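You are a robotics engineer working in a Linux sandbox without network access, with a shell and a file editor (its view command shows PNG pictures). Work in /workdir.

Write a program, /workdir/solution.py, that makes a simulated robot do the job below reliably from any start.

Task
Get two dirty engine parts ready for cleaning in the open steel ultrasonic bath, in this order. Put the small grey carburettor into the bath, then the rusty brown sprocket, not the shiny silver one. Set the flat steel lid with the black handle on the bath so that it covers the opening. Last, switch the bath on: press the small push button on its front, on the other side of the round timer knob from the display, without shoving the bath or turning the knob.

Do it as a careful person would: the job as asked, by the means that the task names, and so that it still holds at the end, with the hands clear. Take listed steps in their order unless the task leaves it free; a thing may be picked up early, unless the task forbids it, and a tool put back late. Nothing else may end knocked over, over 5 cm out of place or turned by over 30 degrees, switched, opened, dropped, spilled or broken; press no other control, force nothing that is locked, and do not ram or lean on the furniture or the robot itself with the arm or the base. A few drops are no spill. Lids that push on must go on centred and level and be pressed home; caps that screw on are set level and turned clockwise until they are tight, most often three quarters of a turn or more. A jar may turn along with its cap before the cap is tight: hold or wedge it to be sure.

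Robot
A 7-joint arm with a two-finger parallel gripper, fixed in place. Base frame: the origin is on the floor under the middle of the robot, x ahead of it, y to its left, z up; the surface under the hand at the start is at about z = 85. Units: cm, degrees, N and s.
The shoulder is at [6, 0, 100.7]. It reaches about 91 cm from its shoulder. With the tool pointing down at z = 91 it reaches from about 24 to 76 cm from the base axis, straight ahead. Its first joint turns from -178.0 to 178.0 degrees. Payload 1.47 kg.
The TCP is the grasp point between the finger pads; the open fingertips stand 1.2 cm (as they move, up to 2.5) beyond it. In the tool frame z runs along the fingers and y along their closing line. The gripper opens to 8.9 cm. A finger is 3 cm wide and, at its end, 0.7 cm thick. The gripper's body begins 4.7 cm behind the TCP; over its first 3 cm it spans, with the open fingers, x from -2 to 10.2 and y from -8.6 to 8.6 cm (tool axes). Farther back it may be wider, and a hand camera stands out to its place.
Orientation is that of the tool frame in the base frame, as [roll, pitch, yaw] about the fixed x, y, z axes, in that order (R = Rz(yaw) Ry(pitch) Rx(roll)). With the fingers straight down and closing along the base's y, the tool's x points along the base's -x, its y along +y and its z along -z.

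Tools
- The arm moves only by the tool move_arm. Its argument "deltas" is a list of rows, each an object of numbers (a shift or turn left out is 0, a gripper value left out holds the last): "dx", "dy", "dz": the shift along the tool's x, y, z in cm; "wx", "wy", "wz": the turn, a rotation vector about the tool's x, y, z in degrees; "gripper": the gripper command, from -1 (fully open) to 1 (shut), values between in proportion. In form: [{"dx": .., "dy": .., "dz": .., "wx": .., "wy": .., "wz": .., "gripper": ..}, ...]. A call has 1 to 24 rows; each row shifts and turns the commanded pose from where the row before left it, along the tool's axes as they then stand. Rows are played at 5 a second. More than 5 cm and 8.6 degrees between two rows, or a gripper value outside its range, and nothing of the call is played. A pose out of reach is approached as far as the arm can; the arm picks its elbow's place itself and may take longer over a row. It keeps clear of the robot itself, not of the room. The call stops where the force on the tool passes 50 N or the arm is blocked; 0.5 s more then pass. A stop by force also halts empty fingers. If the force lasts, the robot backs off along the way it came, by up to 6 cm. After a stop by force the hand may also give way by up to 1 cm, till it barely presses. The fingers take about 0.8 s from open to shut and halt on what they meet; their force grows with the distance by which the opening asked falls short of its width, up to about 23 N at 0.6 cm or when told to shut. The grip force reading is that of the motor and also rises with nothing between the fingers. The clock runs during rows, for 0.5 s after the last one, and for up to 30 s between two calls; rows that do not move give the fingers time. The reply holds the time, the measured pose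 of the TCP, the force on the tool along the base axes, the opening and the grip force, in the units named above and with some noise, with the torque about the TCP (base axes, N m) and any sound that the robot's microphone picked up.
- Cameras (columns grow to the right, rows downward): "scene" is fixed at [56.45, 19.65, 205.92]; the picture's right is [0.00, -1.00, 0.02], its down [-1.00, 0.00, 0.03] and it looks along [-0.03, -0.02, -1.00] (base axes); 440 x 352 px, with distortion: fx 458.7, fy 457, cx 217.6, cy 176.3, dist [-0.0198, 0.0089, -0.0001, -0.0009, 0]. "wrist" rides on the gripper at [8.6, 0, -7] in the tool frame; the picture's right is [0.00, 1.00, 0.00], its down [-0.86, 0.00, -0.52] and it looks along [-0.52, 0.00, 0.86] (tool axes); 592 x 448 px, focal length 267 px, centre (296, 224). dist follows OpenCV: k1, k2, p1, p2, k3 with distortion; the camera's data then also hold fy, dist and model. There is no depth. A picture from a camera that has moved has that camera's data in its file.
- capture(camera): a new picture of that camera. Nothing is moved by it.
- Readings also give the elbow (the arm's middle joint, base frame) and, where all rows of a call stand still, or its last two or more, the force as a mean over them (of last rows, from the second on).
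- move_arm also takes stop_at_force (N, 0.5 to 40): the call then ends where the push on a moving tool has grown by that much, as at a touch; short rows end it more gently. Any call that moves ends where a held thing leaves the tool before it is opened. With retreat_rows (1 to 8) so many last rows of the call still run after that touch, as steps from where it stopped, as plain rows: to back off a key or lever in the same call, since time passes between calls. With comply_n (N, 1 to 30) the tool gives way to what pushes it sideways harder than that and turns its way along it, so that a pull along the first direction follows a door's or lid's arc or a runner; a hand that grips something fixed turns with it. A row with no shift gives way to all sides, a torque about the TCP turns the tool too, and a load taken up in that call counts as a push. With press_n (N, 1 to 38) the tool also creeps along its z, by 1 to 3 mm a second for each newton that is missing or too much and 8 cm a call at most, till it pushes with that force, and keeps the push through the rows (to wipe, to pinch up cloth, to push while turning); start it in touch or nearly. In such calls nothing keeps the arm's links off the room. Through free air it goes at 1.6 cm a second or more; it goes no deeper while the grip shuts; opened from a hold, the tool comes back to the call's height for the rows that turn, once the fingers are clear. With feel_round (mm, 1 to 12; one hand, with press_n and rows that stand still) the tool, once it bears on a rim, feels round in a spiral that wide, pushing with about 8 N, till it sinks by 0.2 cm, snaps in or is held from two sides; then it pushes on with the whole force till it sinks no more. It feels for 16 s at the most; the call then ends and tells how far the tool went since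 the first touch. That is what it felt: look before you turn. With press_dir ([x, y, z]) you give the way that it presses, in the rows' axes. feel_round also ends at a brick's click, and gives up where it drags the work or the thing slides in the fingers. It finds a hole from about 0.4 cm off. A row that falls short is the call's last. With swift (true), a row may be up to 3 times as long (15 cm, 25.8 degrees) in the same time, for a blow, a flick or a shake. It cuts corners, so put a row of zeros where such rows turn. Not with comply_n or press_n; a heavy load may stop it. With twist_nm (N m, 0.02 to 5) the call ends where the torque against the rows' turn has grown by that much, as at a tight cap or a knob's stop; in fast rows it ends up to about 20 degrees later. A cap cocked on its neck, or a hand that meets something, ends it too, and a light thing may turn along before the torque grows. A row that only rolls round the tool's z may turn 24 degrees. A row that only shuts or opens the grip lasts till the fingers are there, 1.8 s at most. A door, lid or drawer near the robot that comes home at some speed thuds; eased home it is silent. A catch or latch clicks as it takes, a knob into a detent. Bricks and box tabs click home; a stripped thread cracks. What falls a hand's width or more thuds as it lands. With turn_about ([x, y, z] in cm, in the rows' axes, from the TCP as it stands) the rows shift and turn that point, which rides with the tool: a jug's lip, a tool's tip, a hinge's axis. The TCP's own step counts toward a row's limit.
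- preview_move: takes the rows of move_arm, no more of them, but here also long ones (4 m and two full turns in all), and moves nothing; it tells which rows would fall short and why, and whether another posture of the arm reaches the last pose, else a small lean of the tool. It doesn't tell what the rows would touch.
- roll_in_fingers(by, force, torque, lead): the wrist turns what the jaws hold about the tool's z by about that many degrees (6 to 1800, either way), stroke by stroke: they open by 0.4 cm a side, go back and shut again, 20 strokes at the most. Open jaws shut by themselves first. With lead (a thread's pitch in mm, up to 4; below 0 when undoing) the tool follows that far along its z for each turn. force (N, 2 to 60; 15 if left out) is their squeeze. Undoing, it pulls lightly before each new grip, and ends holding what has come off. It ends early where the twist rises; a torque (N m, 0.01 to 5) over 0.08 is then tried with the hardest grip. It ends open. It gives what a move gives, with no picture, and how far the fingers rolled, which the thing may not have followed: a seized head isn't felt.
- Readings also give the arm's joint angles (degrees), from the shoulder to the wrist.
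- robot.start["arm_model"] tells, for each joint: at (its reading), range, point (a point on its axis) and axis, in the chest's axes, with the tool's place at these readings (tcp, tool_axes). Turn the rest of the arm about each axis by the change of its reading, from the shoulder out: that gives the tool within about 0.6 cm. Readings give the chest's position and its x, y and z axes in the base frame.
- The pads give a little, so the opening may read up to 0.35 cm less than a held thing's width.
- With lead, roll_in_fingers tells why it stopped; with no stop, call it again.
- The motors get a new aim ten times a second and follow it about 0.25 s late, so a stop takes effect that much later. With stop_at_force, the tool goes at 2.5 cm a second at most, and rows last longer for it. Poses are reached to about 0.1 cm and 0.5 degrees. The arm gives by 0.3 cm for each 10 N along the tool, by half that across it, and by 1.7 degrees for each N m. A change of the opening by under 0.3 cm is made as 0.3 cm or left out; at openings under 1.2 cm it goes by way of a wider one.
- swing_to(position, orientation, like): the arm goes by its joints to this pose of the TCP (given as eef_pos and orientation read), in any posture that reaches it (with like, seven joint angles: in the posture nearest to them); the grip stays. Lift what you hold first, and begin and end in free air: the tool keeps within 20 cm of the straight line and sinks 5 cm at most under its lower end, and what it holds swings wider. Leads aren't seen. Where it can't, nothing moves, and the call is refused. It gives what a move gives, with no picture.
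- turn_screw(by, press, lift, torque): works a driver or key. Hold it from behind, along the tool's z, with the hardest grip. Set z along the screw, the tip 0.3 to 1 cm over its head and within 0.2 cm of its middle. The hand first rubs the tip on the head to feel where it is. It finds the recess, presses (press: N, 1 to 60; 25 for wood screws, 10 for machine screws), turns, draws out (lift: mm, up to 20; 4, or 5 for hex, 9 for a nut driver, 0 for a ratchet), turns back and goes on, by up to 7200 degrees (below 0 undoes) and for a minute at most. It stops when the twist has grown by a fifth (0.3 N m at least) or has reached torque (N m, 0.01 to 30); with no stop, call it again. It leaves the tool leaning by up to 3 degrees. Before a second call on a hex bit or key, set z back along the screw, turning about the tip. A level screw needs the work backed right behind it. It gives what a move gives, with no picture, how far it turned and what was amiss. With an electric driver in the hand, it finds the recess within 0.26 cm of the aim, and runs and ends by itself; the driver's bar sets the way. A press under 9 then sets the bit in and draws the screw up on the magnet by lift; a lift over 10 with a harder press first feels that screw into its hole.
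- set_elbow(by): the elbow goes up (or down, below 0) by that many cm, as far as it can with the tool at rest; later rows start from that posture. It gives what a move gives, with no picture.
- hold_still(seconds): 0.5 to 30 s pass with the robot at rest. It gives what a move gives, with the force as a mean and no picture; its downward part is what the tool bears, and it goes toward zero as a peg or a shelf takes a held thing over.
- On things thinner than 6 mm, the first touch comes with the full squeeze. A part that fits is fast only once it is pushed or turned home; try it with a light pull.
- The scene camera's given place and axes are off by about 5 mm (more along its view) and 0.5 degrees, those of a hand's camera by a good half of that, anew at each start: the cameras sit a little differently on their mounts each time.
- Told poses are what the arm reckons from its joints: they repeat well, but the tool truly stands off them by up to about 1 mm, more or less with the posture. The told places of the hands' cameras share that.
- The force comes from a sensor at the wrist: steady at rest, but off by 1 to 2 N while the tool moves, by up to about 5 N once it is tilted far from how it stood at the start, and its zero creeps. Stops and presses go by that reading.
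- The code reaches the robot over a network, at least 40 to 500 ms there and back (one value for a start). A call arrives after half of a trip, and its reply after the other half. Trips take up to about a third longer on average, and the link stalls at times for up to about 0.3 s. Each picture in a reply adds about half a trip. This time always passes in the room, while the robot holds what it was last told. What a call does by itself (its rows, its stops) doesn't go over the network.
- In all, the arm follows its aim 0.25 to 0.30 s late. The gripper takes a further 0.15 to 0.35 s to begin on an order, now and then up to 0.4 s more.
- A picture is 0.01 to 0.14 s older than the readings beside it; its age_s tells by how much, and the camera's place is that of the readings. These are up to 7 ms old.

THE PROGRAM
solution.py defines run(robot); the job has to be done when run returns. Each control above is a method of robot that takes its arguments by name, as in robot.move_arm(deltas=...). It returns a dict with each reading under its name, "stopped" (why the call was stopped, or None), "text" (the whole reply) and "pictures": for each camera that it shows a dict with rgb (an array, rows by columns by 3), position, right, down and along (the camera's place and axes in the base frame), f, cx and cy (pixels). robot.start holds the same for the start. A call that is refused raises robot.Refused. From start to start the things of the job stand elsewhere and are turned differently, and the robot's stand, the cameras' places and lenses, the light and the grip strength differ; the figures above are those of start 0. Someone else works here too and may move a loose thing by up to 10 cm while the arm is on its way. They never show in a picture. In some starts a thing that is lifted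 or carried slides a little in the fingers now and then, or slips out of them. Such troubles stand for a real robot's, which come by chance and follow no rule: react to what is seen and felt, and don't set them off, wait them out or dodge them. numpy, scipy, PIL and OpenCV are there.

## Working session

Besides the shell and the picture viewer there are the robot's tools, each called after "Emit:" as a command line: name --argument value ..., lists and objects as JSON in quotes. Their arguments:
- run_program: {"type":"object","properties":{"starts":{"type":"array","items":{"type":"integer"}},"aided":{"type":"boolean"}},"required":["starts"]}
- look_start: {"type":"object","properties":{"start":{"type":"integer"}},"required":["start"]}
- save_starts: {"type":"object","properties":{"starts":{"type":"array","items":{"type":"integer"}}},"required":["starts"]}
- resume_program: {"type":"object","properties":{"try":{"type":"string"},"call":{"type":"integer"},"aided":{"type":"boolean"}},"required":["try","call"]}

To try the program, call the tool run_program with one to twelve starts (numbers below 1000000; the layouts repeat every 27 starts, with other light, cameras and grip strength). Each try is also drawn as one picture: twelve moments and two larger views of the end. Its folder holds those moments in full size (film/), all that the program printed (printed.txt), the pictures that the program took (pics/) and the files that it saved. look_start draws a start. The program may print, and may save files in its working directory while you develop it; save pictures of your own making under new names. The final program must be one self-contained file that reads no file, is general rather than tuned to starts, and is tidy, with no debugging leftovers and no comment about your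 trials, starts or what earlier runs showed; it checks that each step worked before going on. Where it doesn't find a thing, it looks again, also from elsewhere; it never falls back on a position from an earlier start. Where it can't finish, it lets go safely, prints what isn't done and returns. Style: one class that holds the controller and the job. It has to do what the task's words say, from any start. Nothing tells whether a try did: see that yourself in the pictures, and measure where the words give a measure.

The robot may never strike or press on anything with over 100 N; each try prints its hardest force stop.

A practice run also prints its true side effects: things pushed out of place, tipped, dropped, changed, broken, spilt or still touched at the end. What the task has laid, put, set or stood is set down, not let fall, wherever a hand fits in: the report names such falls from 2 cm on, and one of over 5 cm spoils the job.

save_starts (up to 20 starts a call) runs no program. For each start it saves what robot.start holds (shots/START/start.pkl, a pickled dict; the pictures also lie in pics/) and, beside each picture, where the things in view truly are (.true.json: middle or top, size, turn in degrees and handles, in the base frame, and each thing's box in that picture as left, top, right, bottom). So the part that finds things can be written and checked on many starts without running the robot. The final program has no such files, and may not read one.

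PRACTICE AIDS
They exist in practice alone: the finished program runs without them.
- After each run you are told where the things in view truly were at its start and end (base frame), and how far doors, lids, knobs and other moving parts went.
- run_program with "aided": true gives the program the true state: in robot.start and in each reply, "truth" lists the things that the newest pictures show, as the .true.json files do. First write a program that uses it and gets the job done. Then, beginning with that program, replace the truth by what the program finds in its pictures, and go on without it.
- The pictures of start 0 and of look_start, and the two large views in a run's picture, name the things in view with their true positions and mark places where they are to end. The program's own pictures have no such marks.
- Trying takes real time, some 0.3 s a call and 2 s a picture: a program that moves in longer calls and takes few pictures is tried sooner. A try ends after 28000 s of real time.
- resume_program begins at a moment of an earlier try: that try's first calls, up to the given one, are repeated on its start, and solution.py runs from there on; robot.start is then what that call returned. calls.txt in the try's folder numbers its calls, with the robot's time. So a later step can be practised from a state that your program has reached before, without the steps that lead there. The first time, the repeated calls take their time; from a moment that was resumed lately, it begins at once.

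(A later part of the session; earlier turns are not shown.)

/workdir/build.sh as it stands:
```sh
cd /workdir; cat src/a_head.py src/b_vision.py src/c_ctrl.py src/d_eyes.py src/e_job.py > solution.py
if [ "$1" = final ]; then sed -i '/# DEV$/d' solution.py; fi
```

View /workdir/dev/m.png

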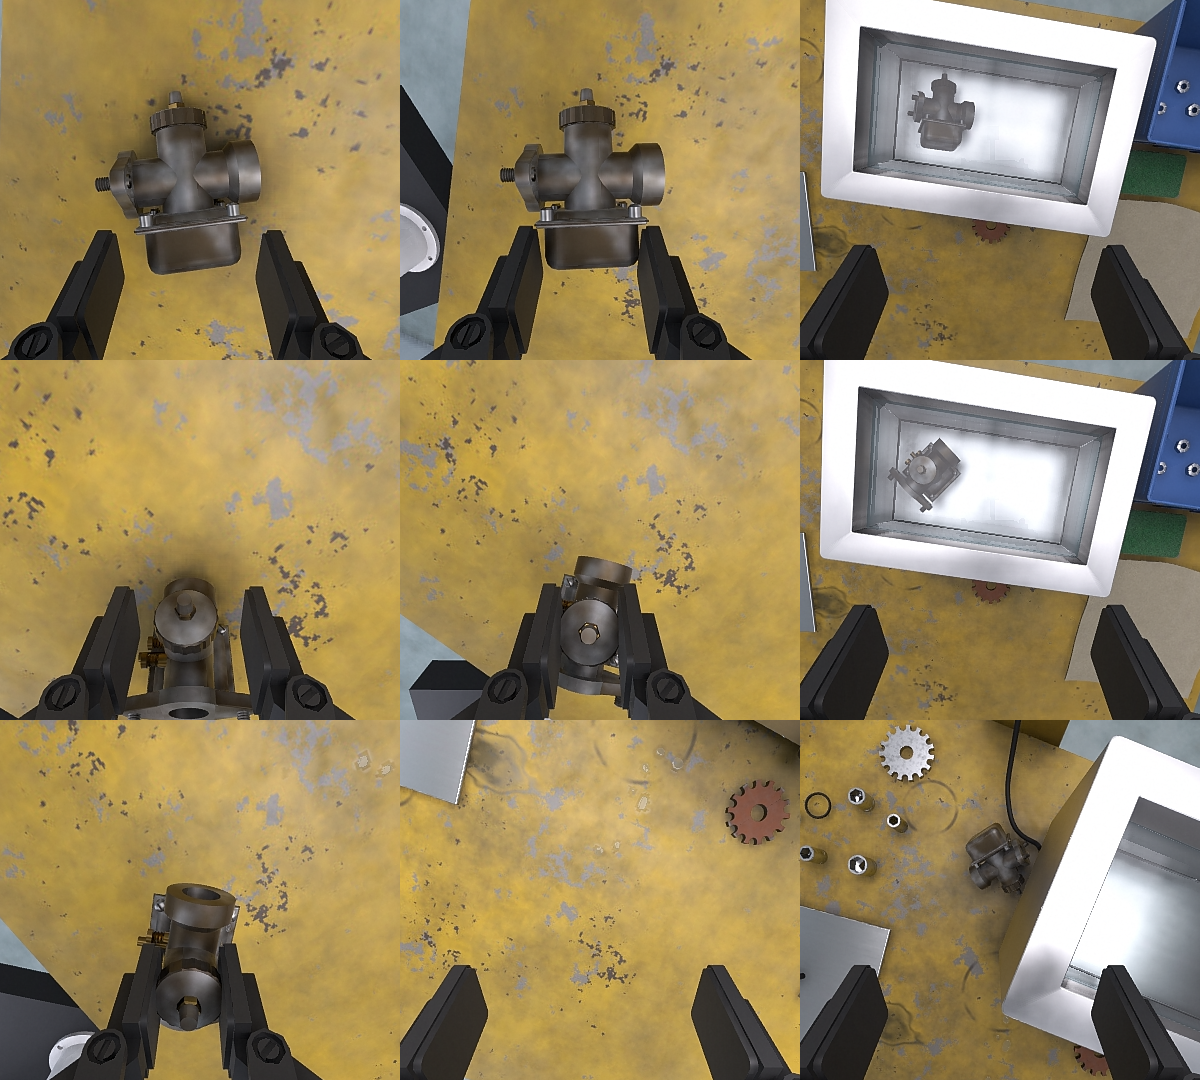

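```bash
cd /workdir && wc -l src/*.py && sh build.sh
```

```text
  307 src/a_head.py
  358 src/b_vision.py
  278 src/c_ctrl.py
  200 src/d_eyes.py
  305 src/e_job.py
 1448 total
```

```bash
cd /workdir && cat src/a_head.py src/b_vision.py
```

```text
"""Load an ultrasonic bath with a carburettor and a sprocket, cover it and switch it on.

Lengths are in cm and angles in degrees, in the robot's base frame.

A pose of the tool is (x, y, z, heading, pitch, lean). With the last three at
zero the fingers point down and the hand camera stands toward +x. The heading
turns the hand about the vertical, the pitch tips the fingers toward the
camera's side and the lean tips them to its left, along their closing line.

A thing's place is the origin and the axes of its own frame. The bath's own x
runs to the right along its front and its y from the front to the back.
"""
import contextlib
import functools
import itertools
from collections import namedtuple

import cv2
import numpy as np
from scipy.ndimage import correlate1d
from scipy.optimize import least_squares
from scipy.spatial import ConvexHull
from scipy.spatial.transform import Rotation

# The arm and the hand.
ARM_SPAN = 64.7          # shoulder to wrist, all but stretched
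WRIST_BACK = 24.7        # the wrist behind the TCP
WRIST_ASIDE = 7.6        # and beside the tool's axis
WRIST_GIRTH = 6.5
FULL_OPENING = 8.9
EYE = np.array([8.6, 0.0, -7.0])

# The bench's top, and the things' measures from the middles of their feet.
BENCH = 85.0
RIM = 18.0
RIM_HALF = (13.5, 8.8)
TANK_HALF = (10.75, 6.0)
TANK_FLOOR = 6.0
KNOB_TO_BUTTON = 6.2
BUTTON_HEIGHT = 2.6
ALOFT = BENCH + RIM + 10               # from this height on the hand is free to swing
LID_HALF = (13.1, 8.4)
LID_TOP = 0.5
HANDLE = 2.65
HANDLE_WIDTH = 0.9
SPROCKET_RADIUS = 3.05
SPROCKET_TOP = 0.6
BULK = np.array([0.1, 0.0, -0.5])      # the carburettor's centre of mass, from the middle of its bore

Place = namedtuple('Place', 'origin frame')
# A picture without distortion, the mask of its usable pixels, and its camera's place and matrix.
View = namedtuple('View', 'rgb clear eye matrix')
# A way to take a thing: the tool's pose, the thing's width there and the opening to come in with.
Grasp = namedtuple('Grasp', 'merit pose width opening')
# A thing in the fingers: the tool's pose as it was taken, the opening on it and the least that still tells of it,
# and its place and outline in the tool's frame.
Held = namedtuple('Held', 'name pose width least place outline')


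class Setback(Exception):
    """A step did not work out."""


class Shortfall(Setback):
    """The arm did not get to a pose, as with a joint at its limit or no free way there."""


# ---------------------------------------------------------------- geometry

def wrap(angle, period=360.0):
    return (angle + period / 2) % period - period / 2


def along(yaw):
    return np.array([np.cos(np.radians(yaw)), np.sin(np.radians(yaw)), 0.0])


def spin(yaw):
    return np.column_stack([along(yaw), along(yaw + 90), [0, 0, 1]])


def upright(point, yaw):
    return Place(np.array(point, float), spin(yaw))


def yaw_of(place):
    return np.degrees(np.arctan2(place.frame[1, 0], place.frame[0, 0]))


def tilt_of(place):
    return np.degrees(np.arccos(np.clip(place.frame[2, 2], -1, 1)))


def to_base(place, points):
    return np.asarray(points, float) @ place.frame.T + place.origin


def to_own(place, points):
    return (np.asarray(points, float) - place.origin) @ place.frame


def nudged(place, change):
    """A place shifted by three numbers and turned by the rotation vector after them."""
    return Place(place.origin + change[:3], cv2.Rodrigues(np.radians(change[3:6]))[0] @ place.frame)


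def apart(point, other):
    """The distance between two points, seen from above."""
    return np.linalg.norm(np.asarray(point)[..., :2] - np.asarray(other)[..., :2], axis=-1)


def axes(poses):
    """The tool's axes, as matrix columns, at one pose or at many."""
    poses = np.asarray(poses, float)
    angles = np.stack([180 + poses[..., 5], -poses[..., 4], poses[..., 3]], -1)
    return Rotation.from_euler('xyz', angles, degrees=True).as_matrix()


def tool_place(pose):
    return Place(pose[:3], axes(pose))


def angles_of(frame):
    """The heading, pitch and lean that give the tool these axes."""
    roll, pitch, yaw = Rotation.from_matrix(frame).as_euler('xyz', degrees=True)
    return yaw, -pitch, wrap(roll - 180)


def pose_at(point, heading, pitch=0.0, lean=0.0, tool_point=(0, 0, 0)):
    """The pose that brings a point of the tool's frame to a point of the room; also for many at once."""
    pose = np.stack(np.broadcast_arrays(*np.asarray(point, float).T, heading, pitch, lean), -1)
    pose[..., :3] -= axes(pose) @ np.asarray(tool_point, float)
    return pose


def shifted(pose, shift):
    return pose + np.r_[shift, 0, 0, 0]


def raised(pose, height):
    return shifted(pose, [0, 0, height])


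def alike(pose, other, tolerance):
    """Whether two poses lie within so many cm of each other, and four times as many degrees."""
    return (np.linalg.norm(pose[:3] - other[:3]) < tolerance
            and np.abs(wrap(pose[3:] - other[3:])).max() < 4 * tolerance)


def fingertip(opening):
    """How far the fingertips stand beyond the TCP; their links swing on an arc."""
    return np.sqrt(5.5 ** 2 - (opening / 2 - 0.9) ** 2) - 3.0


# ------------------------------------------------------------------ shapes

def lattice(*ranges):
    return np.array(list(itertools.product(*ranges)), float)


def span(start, end, pitch):
    return np.linspace(start, end, 2 + int(abs(end - start) / pitch))


def block(low, high, pitch=0.25):
    return lattice(*(span(start, end, pitch) for start, end in zip(low, high)))


def drum(axis, start, end, radius, shift=(0, 0, 0)):
    """Points on a cylinder along one of the axes."""
    points = [np.roll([run, *(size * along(angle)[:2])], axis) for run in span(start, end, 0.25)
              for size in (radius, radius / 2) for angle in range(0, 360, 12)]
    return np.array(points) + shift


def corners(points):
    return points[ConvexHull(points).vertices]


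def gear(teeth, radius):
    """The convex parts of a sprocket."""
    tooth = block((radius - 0.75, -0.3, 0), (radius, 0.3, SPROCKET_TOP), 1)
    return [corners(drum(2, 0, SPROCKET_TOP, radius - 0.55))] + [tooth @ spin(360 * n / teeth) for n in range(teeth)]


def rectangle(half, z):
    return np.array([(x * half[0], y * half[1], z) for x, y in [(1, 1), (-1, 1), (-1, -1), (1, -1), (1, 1)]])


def dashes(*lines, pitch=0.6):
    """Short pieces along polylines, as pairs of points, leaving out the corners."""
    pieces = []
    for line in lines:
        for start, end in zip(line, line[1:]):
            points = np.linspace(start, end, 4 + int(np.linalg.norm(end - start) / pitch))[1:-1]
            pieces += zip(points, points[1:])
    return np.array(pieces)


# The things, in convex parts. The carburettor's origin is the middle of its bore.
PARTS = {
    'bath': [block(low, high, 30) for low, high in [
        ((-13.6, -8.9, 0), (13.6, 8.9, TANK_FLOOR)), ((2, -10.8, 1.9), (4.6, -8, 4.5)),     # body, knob
        ((-13.6, -8.9, 0), (-TANK_HALF[0], 8.9, RIM)), ((TANK_HALF[0], -8.9, 0), (13.6, 8.9, RIM)),
        ((-13.6, -8.9, 0), (13.6, -TANK_HALF[1], RIM)), ((-13.6, TANK_HALF[1], 0), (13.6, 8.9, RIM))]],
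    'carburettor': [
        block((-2, -2, -3.85), (2, 2, -1.6)), block((-2.25, -2.25, -1.6), (2.25, 2.25, -1.3)),  # bowl
        drum(0, -2.3, 2.3, 1.4), drum(0, -3.55, -2.3, 1.78),                                    # bore, bell
        np.vstack([drum(0, 2.3, 2.9, size, (0, y, 0)) for y, size in [(0, 1.9), (2.4, 0.6), (-2.4, 0.6)]]),
        *(drum(0, 2.9, 3.55, 0.25, (0, y, 0)) for y in (2.4, -2.4)),                            # flange, studs
        drum(2, 0, 2.6, 1.2), drum(2, 2.6, 3.35, 1.4), drum(2, 3.35, 4.75, 0.38)],              # tower
    'sprocket': [drum(2, 0, SPROCKET_TOP, SPROCKET_RADIUS)],
    'lid': [block((-LID_HALF[0], -LID_HALF[1], 0), (*LID_HALF, LID_TOP), 2.5),
            block((-4.5, -0.45, LID_TOP), (4.5, 0.45, 3.1), 10)]}
# The carburettor's two adjusting screws and its fuel pipe, which the fingers must keep off.
FITTINGS = np.vstack([drum(1, -2.4, -1.2, 0.45, (0.7, 0, 0.55)), drum(1, -2.35, -1.2, 0.4, (-0.8, 0, -0.3)),
                      drum(1, -2.9, -1.2, 0.25, (-0.15, 0, -0.8))])
CORNERS = {name: [corners(part) for part in parts] for name, parts in PARTS.items()}
SHAPES = {'carburettor': CORNERS['carburettor'], 'sprocket': gear(14, SPROCKET_RADIUS), 'silver sprocket': gear(15, 3.35)}
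BOXES = {name: [(part.min(0), part.max(0)) for part in parts] for name, parts in PARTS.items()}
OUTLINES = {'carburettor': corners(np.vstack(PARTS['carburettor']))[::2],
            'sprocket': drum(2, 0, 0.1, SPROCKET_RADIUS)[:30], 'lid': PARTS['lid'][0][::2]}

# Edges, each with its brighter side on the left.
RIM_EDGES = dashes(rectangle(RIM_HALF, RIM), rectangle(TANK_HALF, RIM)[::-1])
PLATE_EDGES = dashes(rectangle(LID_HALF, LID_TOP - 0.1))
HANDLE_EDGES = dashes(rectangle((4.4, HANDLE_WIDTH / 2), HANDLE)[::-1], pitch=0.25)


def rested(name, place, level):
    """A place raised or lowered until the thing rests on a level."""
    return Place(place.origin + [0, 0, level - to_base(place, OUTLINES[name])[:, 2].min()], place.frame)


def finger_edges(opening):
    """The edges of the fingertips that the hand camera sees, in the tool's frame."""
    half, tip = opening / 2 + 0.1, fingertip(opening) - 0.035
    line = np.array([(1.35, half + 0.7, tip), (1.35, half, tip), (-1.64, half, tip), (-1.64, half, tip - 3)])
    return dashes(line[::-1], line * [1, -1, 1], pitch=0.15)


def hand_parts(opening):
    """Convex parts round what the hand camera sees of the hand, in the tool's frame."""
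    half, tip = opening / 2, fingertip(opening)
    finger = np.vstack([lattice([-1.8, 1.8], [half - 0.25, half + 1.0], [tip + 0.25]),
                        lattice([-1.8, 1.8], [half - 0.25, half + 1.9], [tip - 3.7])])
    link = np.vstack([lattice([-1.2, 1.6], [half - 0.2, half + 2.4], [tip - 3.2]),
                      lattice([-1.2, 1.6], [1.5, 5.4 + 0.45 * opening], [-3.8 - 0.35 * opening])])
    return [finger, link, finger * [1, -1, 1], link * [1, -1, 1], lattice([-2.6, 2.6], [-5.5, 5.5], [-4.4, -6])]


@functools.lru_cache
def hand_outline(opening):
    """Points on the fingers, their links, the body, the housings and the flange, in the tool's frame."""
    half, tip = opening / 2, fingertip(opening)
    knuckle = [np.interp(opening, [0, 2.9, 6.2, 8.9], values)
               for values in ([5.2, 6.5, 7.85, 8.7], [-3.7, -4.5, -5.7, -6.8])]
    side = [lattice([-1.55, -0.5, 0.5, 1.55], [half, half + 0.7], [tip]),
            lattice([-1.55, 1.55], [half + 1.3], tip - np.array([1, 2.5, 4.2])),
            *(lattice([-0.7, 0.7], [y], [z]) for y, z in np.linspace([half + 1.7, tip - 4.6], knuckle, 8))]
    parts = side + [points * [1, -1, 1] for points in side]
    for x, z in np.linspace([2.3, -4.8], [3.8, -15.6], 8):
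        parts.append(lattice([-x, 0, x], [-5.1, -2, 2, 5.1], [z]))
    housings = [np.linspace([7.4, -7.9], [9.7, -6.6], 5), [[10.8, -8.6], [8.6, -9.9], [6, -10.6]],
                np.linspace([-5.42, -8.15], [-5.42, -12], 10), [[-4.2, -8.15]]]
    parts += [lattice([x], [-1.5, 1.5], [z]) for x, z in np.vstack(housings)]
    parts += [[5 * along(angle) + [0, 0, z] for angle in range(0, 360, 45)] for z in (-17, -21, -25)]
    return np.vstack(parts)


def pinches(body, fittings):
    """Firm ways to pinch a body that is given as points in the tool's axes.

    In each the body is as thick right between the pads as it is wide, with its fittings, in all that they sweep.
    Gives the middles of the fingertips, the middles of the contacts, the widths and the contacts' spreads.
    """
    cell, size = 0.25, 56
    x, z = cell * (np.mgrid[:size, :size] - size // 2)

    def flanks(points):
        cells = tuple(np.round(points[:, [0, 2]] / cell).astype(int).T + size // 2)
        sides = np.full((2, size, size), -20, np.float32)
        for side, sign in zip(sides, (1, -1)):
            np.maximum.at(side, cells, sign * points[:, 1])
        return np.array([cv2.morphologyEx(side, cv2.MORPH_CLOSE, np.ones((2, 2))) for side in sides])

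    def swept(image, half, lead):
        """The most within `half` cm to each side, up to `lead` cm beyond the tip."""
        wide = np.maximum.accumulate(cv2.dilate(image, np.ones((1 + 2 * round(half / cell), 1))), axis=1)
        return wide[:, np.clip(np.arange(size) + round(lead / cell), 0, size - 1)]

    def contact(side):
        """The middle of where a pad bears on a flank, and the spread round that middle."""
        moments = np.exp(side.astype(float) / 0.1) * np.array([np.ones_like(x), x, z, x * x + z * z])
        total, *sums = np.cumsum(correlate1d(moments, np.ones(11), axis=1), axis=2)[:, firm]
        mean_x, mean_z, square = sums / total
        return mean_x, mean_z, np.sqrt(np.abs(square - mean_x ** 2 - mean_z ** 2))

    bare = flanks(body)
    left, right = np.maximum(bare, flanks(fittings))
    width = swept(left, 1.75, 0.25) + swept(right, 1.75, 0.25)
    firm = (swept(bare.sum(0), 1.0, -0.75) > np.maximum(width - 0.25, 2.2)) & (swept(left, 2.0, -4.5) < -10)
    y = (swept(left, 1.75, 0.25) - swept(right, 1.75, 0.25))[firm] / 2
    hold_x, hold_z, spread = np.mean([contact(side) for side in bare], axis=0)
    return np.column_stack([x[firm], y, z[firm]]), np.column_stack([hold_x, y, hold_z]), width[firm], spread


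# ---------------------------------------------------------------- pictures

CLEAR = 0.42                        # a sighting this good is followed up at once
SURE = 0.68                         # a match this good needs no other try
GRID = np.arange(-96, 96, 0.5)      # the cells of a plan, along x and along y
PIXELS = 7                          # a close-up's pixels to the cm
CLOSEUP = 18                        # its width
SLIDE = 2                           # how far a shape is slid over it, each way
# For each look of the small parts: the height of the middle, the radius of the core and of a ring round it.
BLOBS = {'carburettor': (3.85, 2.8, 5.5, 7.5), 'sprocket': (SPROCKET_TOP, 2.6, 3.8, 5.5)}


def undistorted(picture):
    matrix = np.array([[picture['f'], 0, picture['cx'] - 0.5],
                       [0, picture.get('fy', picture['f']), picture['cy'] - 0.5], [0, 0, 1]])
    lens = np.array(picture.get('dist', np.zeros(5)), float)
    rgb = cv2.undistort(np.ascontiguousarray(picture['rgb']), matrix, lens)
    clear = np.zeros(rgb.shape[:2], np.uint8)
    clear[3:-3, 3:-3] = 1
    frame = np.column_stack([picture['right'], picture['down'], picture['along']])
    return View(rgb, clear, Place(np.array(picture['position'], float), frame), matrix)


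def remounted(view, error):
    """The view of a camera that stands off its told place by an error along its own axes."""
    return view._replace(eye=Place(to_base(view.eye, error), view.eye.frame))


def project(view, points):
    own = to_own(view.eye, points) @ view.matrix.T
    return own[..., :2] / np.maximum(own[..., 2:], 0.1)


def sample(image, pixels):
    pixels = np.asarray(pixels, np.float32)
< truncated lines 343-362 >
...view.clear & ~silhouette(view, place, parts))


def closeup(view, point):
    """A view redrawn as if its camera looked straight down, and cut to a square round a point."""
    eye = Place(view.eye.origin, np.diag([1.0, -1, -1]))
    x, y, depth = to_own(eye, point)
    matrix = PIXELS * np.array([[depth, 0, CLOSEUP / 2 - x], [0, depth, CLOSEUP / 2 - y], [0, 0, 1 / PIXELS]])
    warp = matrix @ eye.frame.T @ view.eye.frame @ np.linalg.inv(view.matrix)
    rgb = cv2.GaussianBlur(view.rgb.astype(np.float32), (0, 0), 0.5 * max(scale_at(view, point), 1) / PIXELS)
    return View(*(cv2.warpPerspective(image, warp, (CLOSEUP * PIXELS,) * 2) for image in (rgb, view.clear)), eye, matrix)


def plan(view, image, z):
    """An image redrawn as a plan of the level z, and where that level is in sight."""
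    points = np.dstack([*np.meshgrid(GRID, GRID), np.full((len(GRID), len(GRID)), z)])
    pixels = project(view, points)
    return sample(image, pixels), sample(view.clear, pixels) * (to_own(view.eye, points)[..., 2] > 1)


def peaks(score, least):
    """The local maxima of a plan, as (row, column)."""
    return np.argwhere((score >= cv2.dilate(score, np.ones((15, 15)))) & (score > least))


def ramp(value, low, high):
    return np.clip((value - low) / (high - low), 0, 1).astype(np.float32)


def steeliness(view):
    """A grey picture in which steel is brighter than the yellow bench."""
    return cv2.GaussianBlur(view.rgb.astype(np.float32) @ np.float32([0.15, 0.15, 0.7]), (0, 0), 0.8)


def yellow(view):
    red, green, blue = np.moveaxis(view.rgb.astype(np.float32), 2, 0)
    return (blue < 0.65 * green) & (red > 0.9 * green) & (red < 1.5 * green) & (view.clear > 0)


def busyness(view, scale):
    """How much the picture varies in all directions, as it does on a machined part but not in a shadow."""
    grey = cv2.GaussianBlur(np.log(view.rgb.mean(2) + 15), (0, 0), 0.2 * scale)
    dy, dx = np.gradient(grey * scale) * cv2.erode(view.clear, np.ones((5, 5)))
    xx, yy, xy = (cv2.GaussianBlur(product, (0, 0), 0.45 * scale) for product in (dx * dx, dy * dy, dx * dy))
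    return ramp(np.sqrt(np.abs((xx + yy) / 2 - np.hypot((xx - yy) / 2, xy))), 0.08, 0.2)


def likeness(name, view, level, flipped=False):
    """How much each pixel looks like a small part on a level, from 0 to 1, judged against the bench's colour.

    Where no bench shows, as in the tank, whatever is dark counts. The sprocket's underside is bare grey.
    """
    colours = cv2.GaussianBlur(view.rgb.astype(np.float32), (0, 0), 0.7) + 10
    red, green, blue = np.moveaxis(colours, 2, 0)
    scale = view.matrix[0, 0] / max(5, view.eye.origin[2] - level - BLOBS[name][0])
    bench = yellow(view)

    def closed(image):
        return cv2.morphologyEx(image, cv2.MORPH_CLOSE, np.ones((1 + 2 * round(0.5 * scale),) * 2))

    if bench.mean() < 0.005:
        return closed(ramp(green / np.median(green[view.clear > 0]), 0.85, 0.6))
    ground, top = np.median(colours[bench], axis=0), colours.max(2)
    slope = np.log(ground[0] / ground[1]) / max(0.4, np.log(ground[1] / ground[2]))
    rust = ramp(np.log(red / green) - slope * np.abs(np.log(green / blue)), 0.1, 0.25)
    grey = ramp(blue / top, 0.45, 0.65) * ramp(red / top, 0.65, 0.8) * ramp(green / top, 0.68, 0.8) * (1 - rust)
    if name == 'carburettor':
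        return closed(grey * ramp(top / ground[0], 0.95, 0.65)) * busyness(view, scale)
    bare = closed(grey * ramp(blue / top, 0.65, 0.8) * ramp(top / ground[0], 1.25, 1.05)) * busyness(view, scale)
    return closed(np.maximum(rust * ramp(green / red, 0.35, 0.45), flipped * bare))


def spot_blobs(name, view, level, flipped=False):
    """Where a small part may lie on a level, as (score, place): its likeness within, the bench round it."""
    height, core, near, far = BLOBS[name]
    layers = np.dstack([likeness(name, view, level, flipped), yellow(view)]).astype(np.float32)
    layers, seen = plan(view, cv2.GaussianBlur(layers, (0, 0), 0.6), level + height)
    like, bench = cv2.split(layers)

    def mean(image, region, needed):
        kernel = np.float32(region / region.sum())
        cover = cv2.filter2D(np.float32(seen), -1, kernel)
        return cv2.filter2D(image * seen, -1, kernel) / np.where(cover > needed, cover, np.nan)

    radius = np.hypot(*np.mgrid[-16:17, -16:17]) / 2
    ring = (radius >= near) & (radius <= far)
    score = (mean(like, radius <= core, 0.6) - 1.5 * mean(like, ring, 0.1)) * (1 + mean(bench, ring, 0.1)) / 2
    score = np.nan_to_num(score).astype(np.float32)
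    return [(score[row, column], rested(name, upright([GRID[column], GRID[row], 0], 0), level))
            for row, column in peaks(score, 0.15)]


def spot_outlines(view, outlines, level):
    """Where a thing may stand on a level, as (score, place), by how well all its outlines show."""
    yaws = np.arange(0, 180, 4)
    scores = np.ones((len(yaws), len(GRID), len(GRID)), np.float32)
    for outline in outlines:
        grey, seen = plan(view, steeliness(view), level + outline[0, 0, 2])
        slopes = np.array(np.gradient(cv2.GaussianBlur(grey, (0, 0), 0.8)))[::-1]
        slopes *= cv2.erode(seen, np.ones((7, 7))) / (np.linalg.norm(slopes, axis=0) + 6)
        for yaw, score in zip(yaws, scores):
            pieces = outline @ spin(yaw).T
            lefts = np.cross([0, 0, 1], pieces[:, 1] - pieces[:, 0])
            lefts /= np.linalg.norm(lefts, axis=1, keepdims=True) * len(pieces)
            columns, rows = np.round(2 * pieces.mean(1)[:, :2] + 34).astype(int).T
            kernels = np.zeros((69, 69, 3), np.float32)
            np.add.at(kernels, (rows, columns), lefts)
            shown = sum(cv2.filter2D(slopes[axis], -1, kernels[..., axis].copy()) for axis in (0, 1))
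            score *= np.maximum(shown, 0) ** (1 / len(outlines))
    best = scores.max(0)
    return [(best[row, column], upright([GRID[column], GRID[row], level], yaws[scores[:, row, column].argmax()]))
            for row, column in peaks(best, 0.25)]


def find_edges(view, pieces, reach):
    """Near each piece in sight, the strongest step up in brightness toward its left.

    Gives the numbers of the pieces that have one, with the steps' pixels and normals.
    """
    ends = project(view, pieces)
    normals = np.diff(ends, axis=1)[:, 0, ::-1] * [1, -1]
    normals /= np.linalg.norm(normals, axis=1, keepdims=True) + 1e-9
    lines = ends.mean(1)[:, None] + np.arange(-reach, reach + 0.01, 0.25)[:, None] * normals[:, None]
    grey = steeliness(view)
    steps = sample(grey, lines + normals[:, None]) - sample(grey, lines - normals[:, None])
    found = np.flatnonzero((steps.max(1) > 8) & (sample(view.clear, lines).min(1) > 0))
    return found, lines[found, steps.argmax(1)[found]], normals[found]


def misses(view, pieces, edges):
    """By how many pixels the pieces miss the edges found for them."""
    found, pixels, normals = edges
    return np.sum((project(view, pieces[found].mean(1)) - pixels) * normals, axis=1)


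def fit_edges(scenery, count, scale):
    """Fit `count` numbers so that the (view, pieces) pairs made of them meet the pictures' edges."""
    change = np.zeros(count)
    for reach in np.maximum(2.0, scale * np.array([2.0, 1.2, 0.6, 0.3])):
        found = [find_edges(*pair, reach) for pair in scenery(change)]

        def errors(trial):
            return np.concatenate([misses(*pair, edges) for pair, edges in zip(scenery(trial), found)] + [trial / 3])

        change = least_squares(errors, change, loss='cauchy', f_scale=reach / 3).x
    return change


def scale_at(view, point):
    """Pixels for each cm, at a point of the room."""
    return view.matrix[0, 0] / to_own(view.eye, point)[2]


def edge_share(view, place, outline, tolerance=0.15):
    """The share of an outline's pieces in sight that lie on an edge of the picture."""
    pieces = to_base(place, outline)
    reach = max(1.0, tolerance * scale_at(view, pieces.mean((0, 1))))
    met = np.abs(misses(view, pieces, find_edges(view, pieces, 2.5 * reach))) < reach
    return met.sum() / max(sample(view.clear, project(view, pieces)).min(1).sum(), len(pieces) / 4)


def traces(name, view, point, level, flipped=False):
    """A close-up with three layers of evidence for a small part.

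    Two hold the direction of the edges, as the cosine and sine of its double; the third holds the likeness.
    """
    cut = closeup(view._replace(rgb=np.dstack([view.rgb, likeness(name, view, level, flipped)])), point)
    dy, dx = np.gradient(np.log(cut.rgb[..., :3] + 15), axis=(0, 1))
    edges = np.mean((dx + 1j * dy) ** 2, axis=2)
    edges /= np.abs(edges) + 0.035 ** 2
    clear = cv2.erode(cut.clear, np.ones((5, 5)))
    layers = np.dstack([edges.real, edges.imag, 2 * cut.rgb[..., 3] - 1]) * clear[..., None]
    return cut._replace(rgb=cv2.GaussianBlur(layers.astype(np.float32), (0, 0), 0.7), clear=clear)


def match(name, place, cuts):
    """Slide a part's silhouettes over the traces of it; gives the best (score, place)."""
    margin = SLIDE * PIXELS
    inner = np.s_[margin:-margin, margin:-margin]
    stencils, length = [], 0
    for cut in cuts:
        mask = silhouette(cut, place, SHAPES[name])[inner].astype(np.float32)
        dy, dx = np.gradient(cv2.GaussianBlur(mask, (5, 5), 0.8))
        steepness = np.hypot(dx, dy) + 1e-6
        length += np.sum(steepness * cut.clear[inner])
        halo = cv2.dilate(mask, cv2.getStructuringElement(cv2.MORPH_ELLIPSE, (15, 15)))
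        filling = mask if name == 'carburettor' else 1.3 * mask - 0.65 * halo
        stencils.append(cv2.merge([(dx * dx - dy * dy) / steepness, 2 * dx * dy / steepness, filling]))
    length = max(length, 10 * PIXELS * len(cuts))
    weights = np.float32([1 / length, 1 / length, 0.0106 / PIXELS ** 2 / len(cuts)])
    scores = sum(cv2.matchTemplate(cut.rgb, stencil * weights, cv2.TM_CCORR) for cut, stencil in zip(cuts, stencils))
    _, score, _, (column, row) = cv2.minMaxLoc(scores)
    return score, Place(place.origin + np.array([column - margin, margin - row, 0]) / PIXELS, place.frame)


def score_of(sighting):
    return sighting[0]


def fit_sprocket(point, cuts, level):
    """The sprocket's best (score, place) near a point; the score is zero if the silver one's shape fits better."""
    own, other = (max((match(name, upright([*point[:2], level], yaw), cuts) for yaw in range(0, 26, 3)), key=score_of)
                  for name in ('sprocket', 'silver sprocket'))
    return own[0] * (other[0] < own[0] + 0.08), own[1]


def fit_carburettor(point, cuts, level):
    """The carburettor's best (score, place) near a point: standing, unless it clearly lies at rest."""
    name = 'carburettor'

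    def at_rest(place):
        return to_base(place, BULK)[2] < level + 4.0

    def refined(fit, turns):
        for size in (10, 5, 2.5):
            for _ in range(6):
                former = fit
                for turn in np.vstack([turns, -turns]):
                    fit = max(fit, match(name, rested(name, nudged(fit[1], size * turn), level), cuts), key=score_of)
                if fit is former:
                    break
        return fit

    def best_of(frames, count, turns):
        places = filter(at_rest, (rested(name, Place(point - frame @ BULK, frame), level) for frame in frames))
        fits = sorted((match(name, place, cuts) for place in places), key=score_of)[-count:]
        return max((refined(fit, turns) for fit in fits), key=lambda fit: fit[0] + at_rest(fit[1]))

    standing = best_of([spin(yaw) for yaw in range(0, 360, 10)], 2, np.eye(6)[5:])
    if standing[0] > SURE:
        return standing
    lying = best_of(Rotation.random(1500, random_state=0).as_matrix(), 10, np.eye(6)[3:])
    return lying if lying[0] > standing[0] + 0.06 and tilt_of(lying[1]) > 35 else standing


FITS = {'carburettor': fit_carburettor, 'sprocket': fit_sprocket}


def fit_bath(view, bath, fingers=None):
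    """Fit the bath to its rim. With the fingers' edges given, also the camera's mounting error."""
    def state(change):
        return nudged(bath, np.r_[change[:2], 0, 0, 0, change[2]]), change[3:] * (fingers is not None)

    def scenery(change):
        place, error = state(change)
        seen = remounted(view, error)
        pairs = [(seen, to_base(place, RIM_EDGES))]
        return pairs if fingers is None else pairs + [(seen._replace(clear=np.ones_like(view.clear)), fingers)]

    return state(fit_edges(scenery, 6, scale_at(view, to_base(bath, [0, 0, RIM]))))


def fit_lid(view, lid, free):
    """Fit the lid to its plate and its handle, along the free ones of its six ways to move."""
    pieces = np.vstack([PLATE_EDGES, HANDLE_EDGES])

    def place(change):
        return nudged(lid, change @ np.eye(6)[free])

    return place(fit_edges(lambda change: [(view, to_base(place(change), pieces))],
                           len(free), scale_at(view, lid.origin) / 2))


def news_in_tank(view, former, bath):
    """The tank's opening alone, divided by an earlier view from the same pose: only what is new is dark."""
    ratio = (view.rgb + 8.0) / (cv2.blur(former.rgb, (3, 3)) + 8.0)
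    opening = silhouette(view, bath, [rectangle(np.subtract(TANK_HALF, 0.15), RIM)]) & view.clear
    ratio /= np.median(ratio[opening > 0], axis=0)
    return view._replace(rgb=np.clip(200 * ratio, 0, 220).astype(np.uint8), clear=opening)


def panel_picture(view, bath, depth):
    """A plane before the bath's front, seen head-on: its colours, and the own x and z of its pixels."""
    x, z = np.meshgrid(np.arange(-12.5, 12.5, 0.1), np.arange(1.4, 6, 0.1))
    pixels = project(view, to_base(bath, np.dstack([x, np.full_like(x, -RIM_HALF[1] - depth), z])))
    rgb = sample(view.rgb, pixels).astype(np.float32)
    rgb[sample(view.clear, pixels) == 0] = np.median(rgb, axis=(0, 1))
    return rgb, x, z


def find_button(view, bath):
    """The button's middle in the bath's frame: beyond the dark knob, away from the green display."""
    rgb, x, _ = panel_picture(view, bath, 0)
    digits = rgb[..., 1] > 1.5 * np.maximum(rgb[..., 0], 0.8 * rgb[..., 2]) + 20
    if digits.sum() < 50:
        return None
    display = np.median(x[digits])
    rgb, x, _ = panel_picture(view, bath, 0.75)
    dark = np.float32((rgb.max(2) < 0.55 * np.median(rgb.max(2))) & (np.abs(x - display) > 5.5))
    disc = np.float32(np.hypot(*np.mgrid[-16:17, -16:17]) <= 16)
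    cover = cv2.filter2D(dark, -1, disc / disc.sum(), borderType=cv2.BORDER_CONSTANT)
    if cover.max() < 0.45:
        return None
    knob = x[cover > 0.95 * cover.max()].mean()
    return np.array([knob + KNOB_TO_BUTTON * np.sign(knob - display), -RIM_HALF[1] - 0.4, BUTTON_HEIGHT])


def lamp_is_lit(view, bath, button):
    """Whether the pilot lamp over the button shines, far brighter in green than the panel round it."""
    rgb, x, z = panel_picture(view, bath, 0)
    green = rgb[..., 1][(np.abs(x - button[0]) < 1.2) & (np.abs(z - button[2] - 1.5) < 0.6)]
    return green.max() > np.median(green) + 0.45 * (255 - np.median(green)) + 5
```

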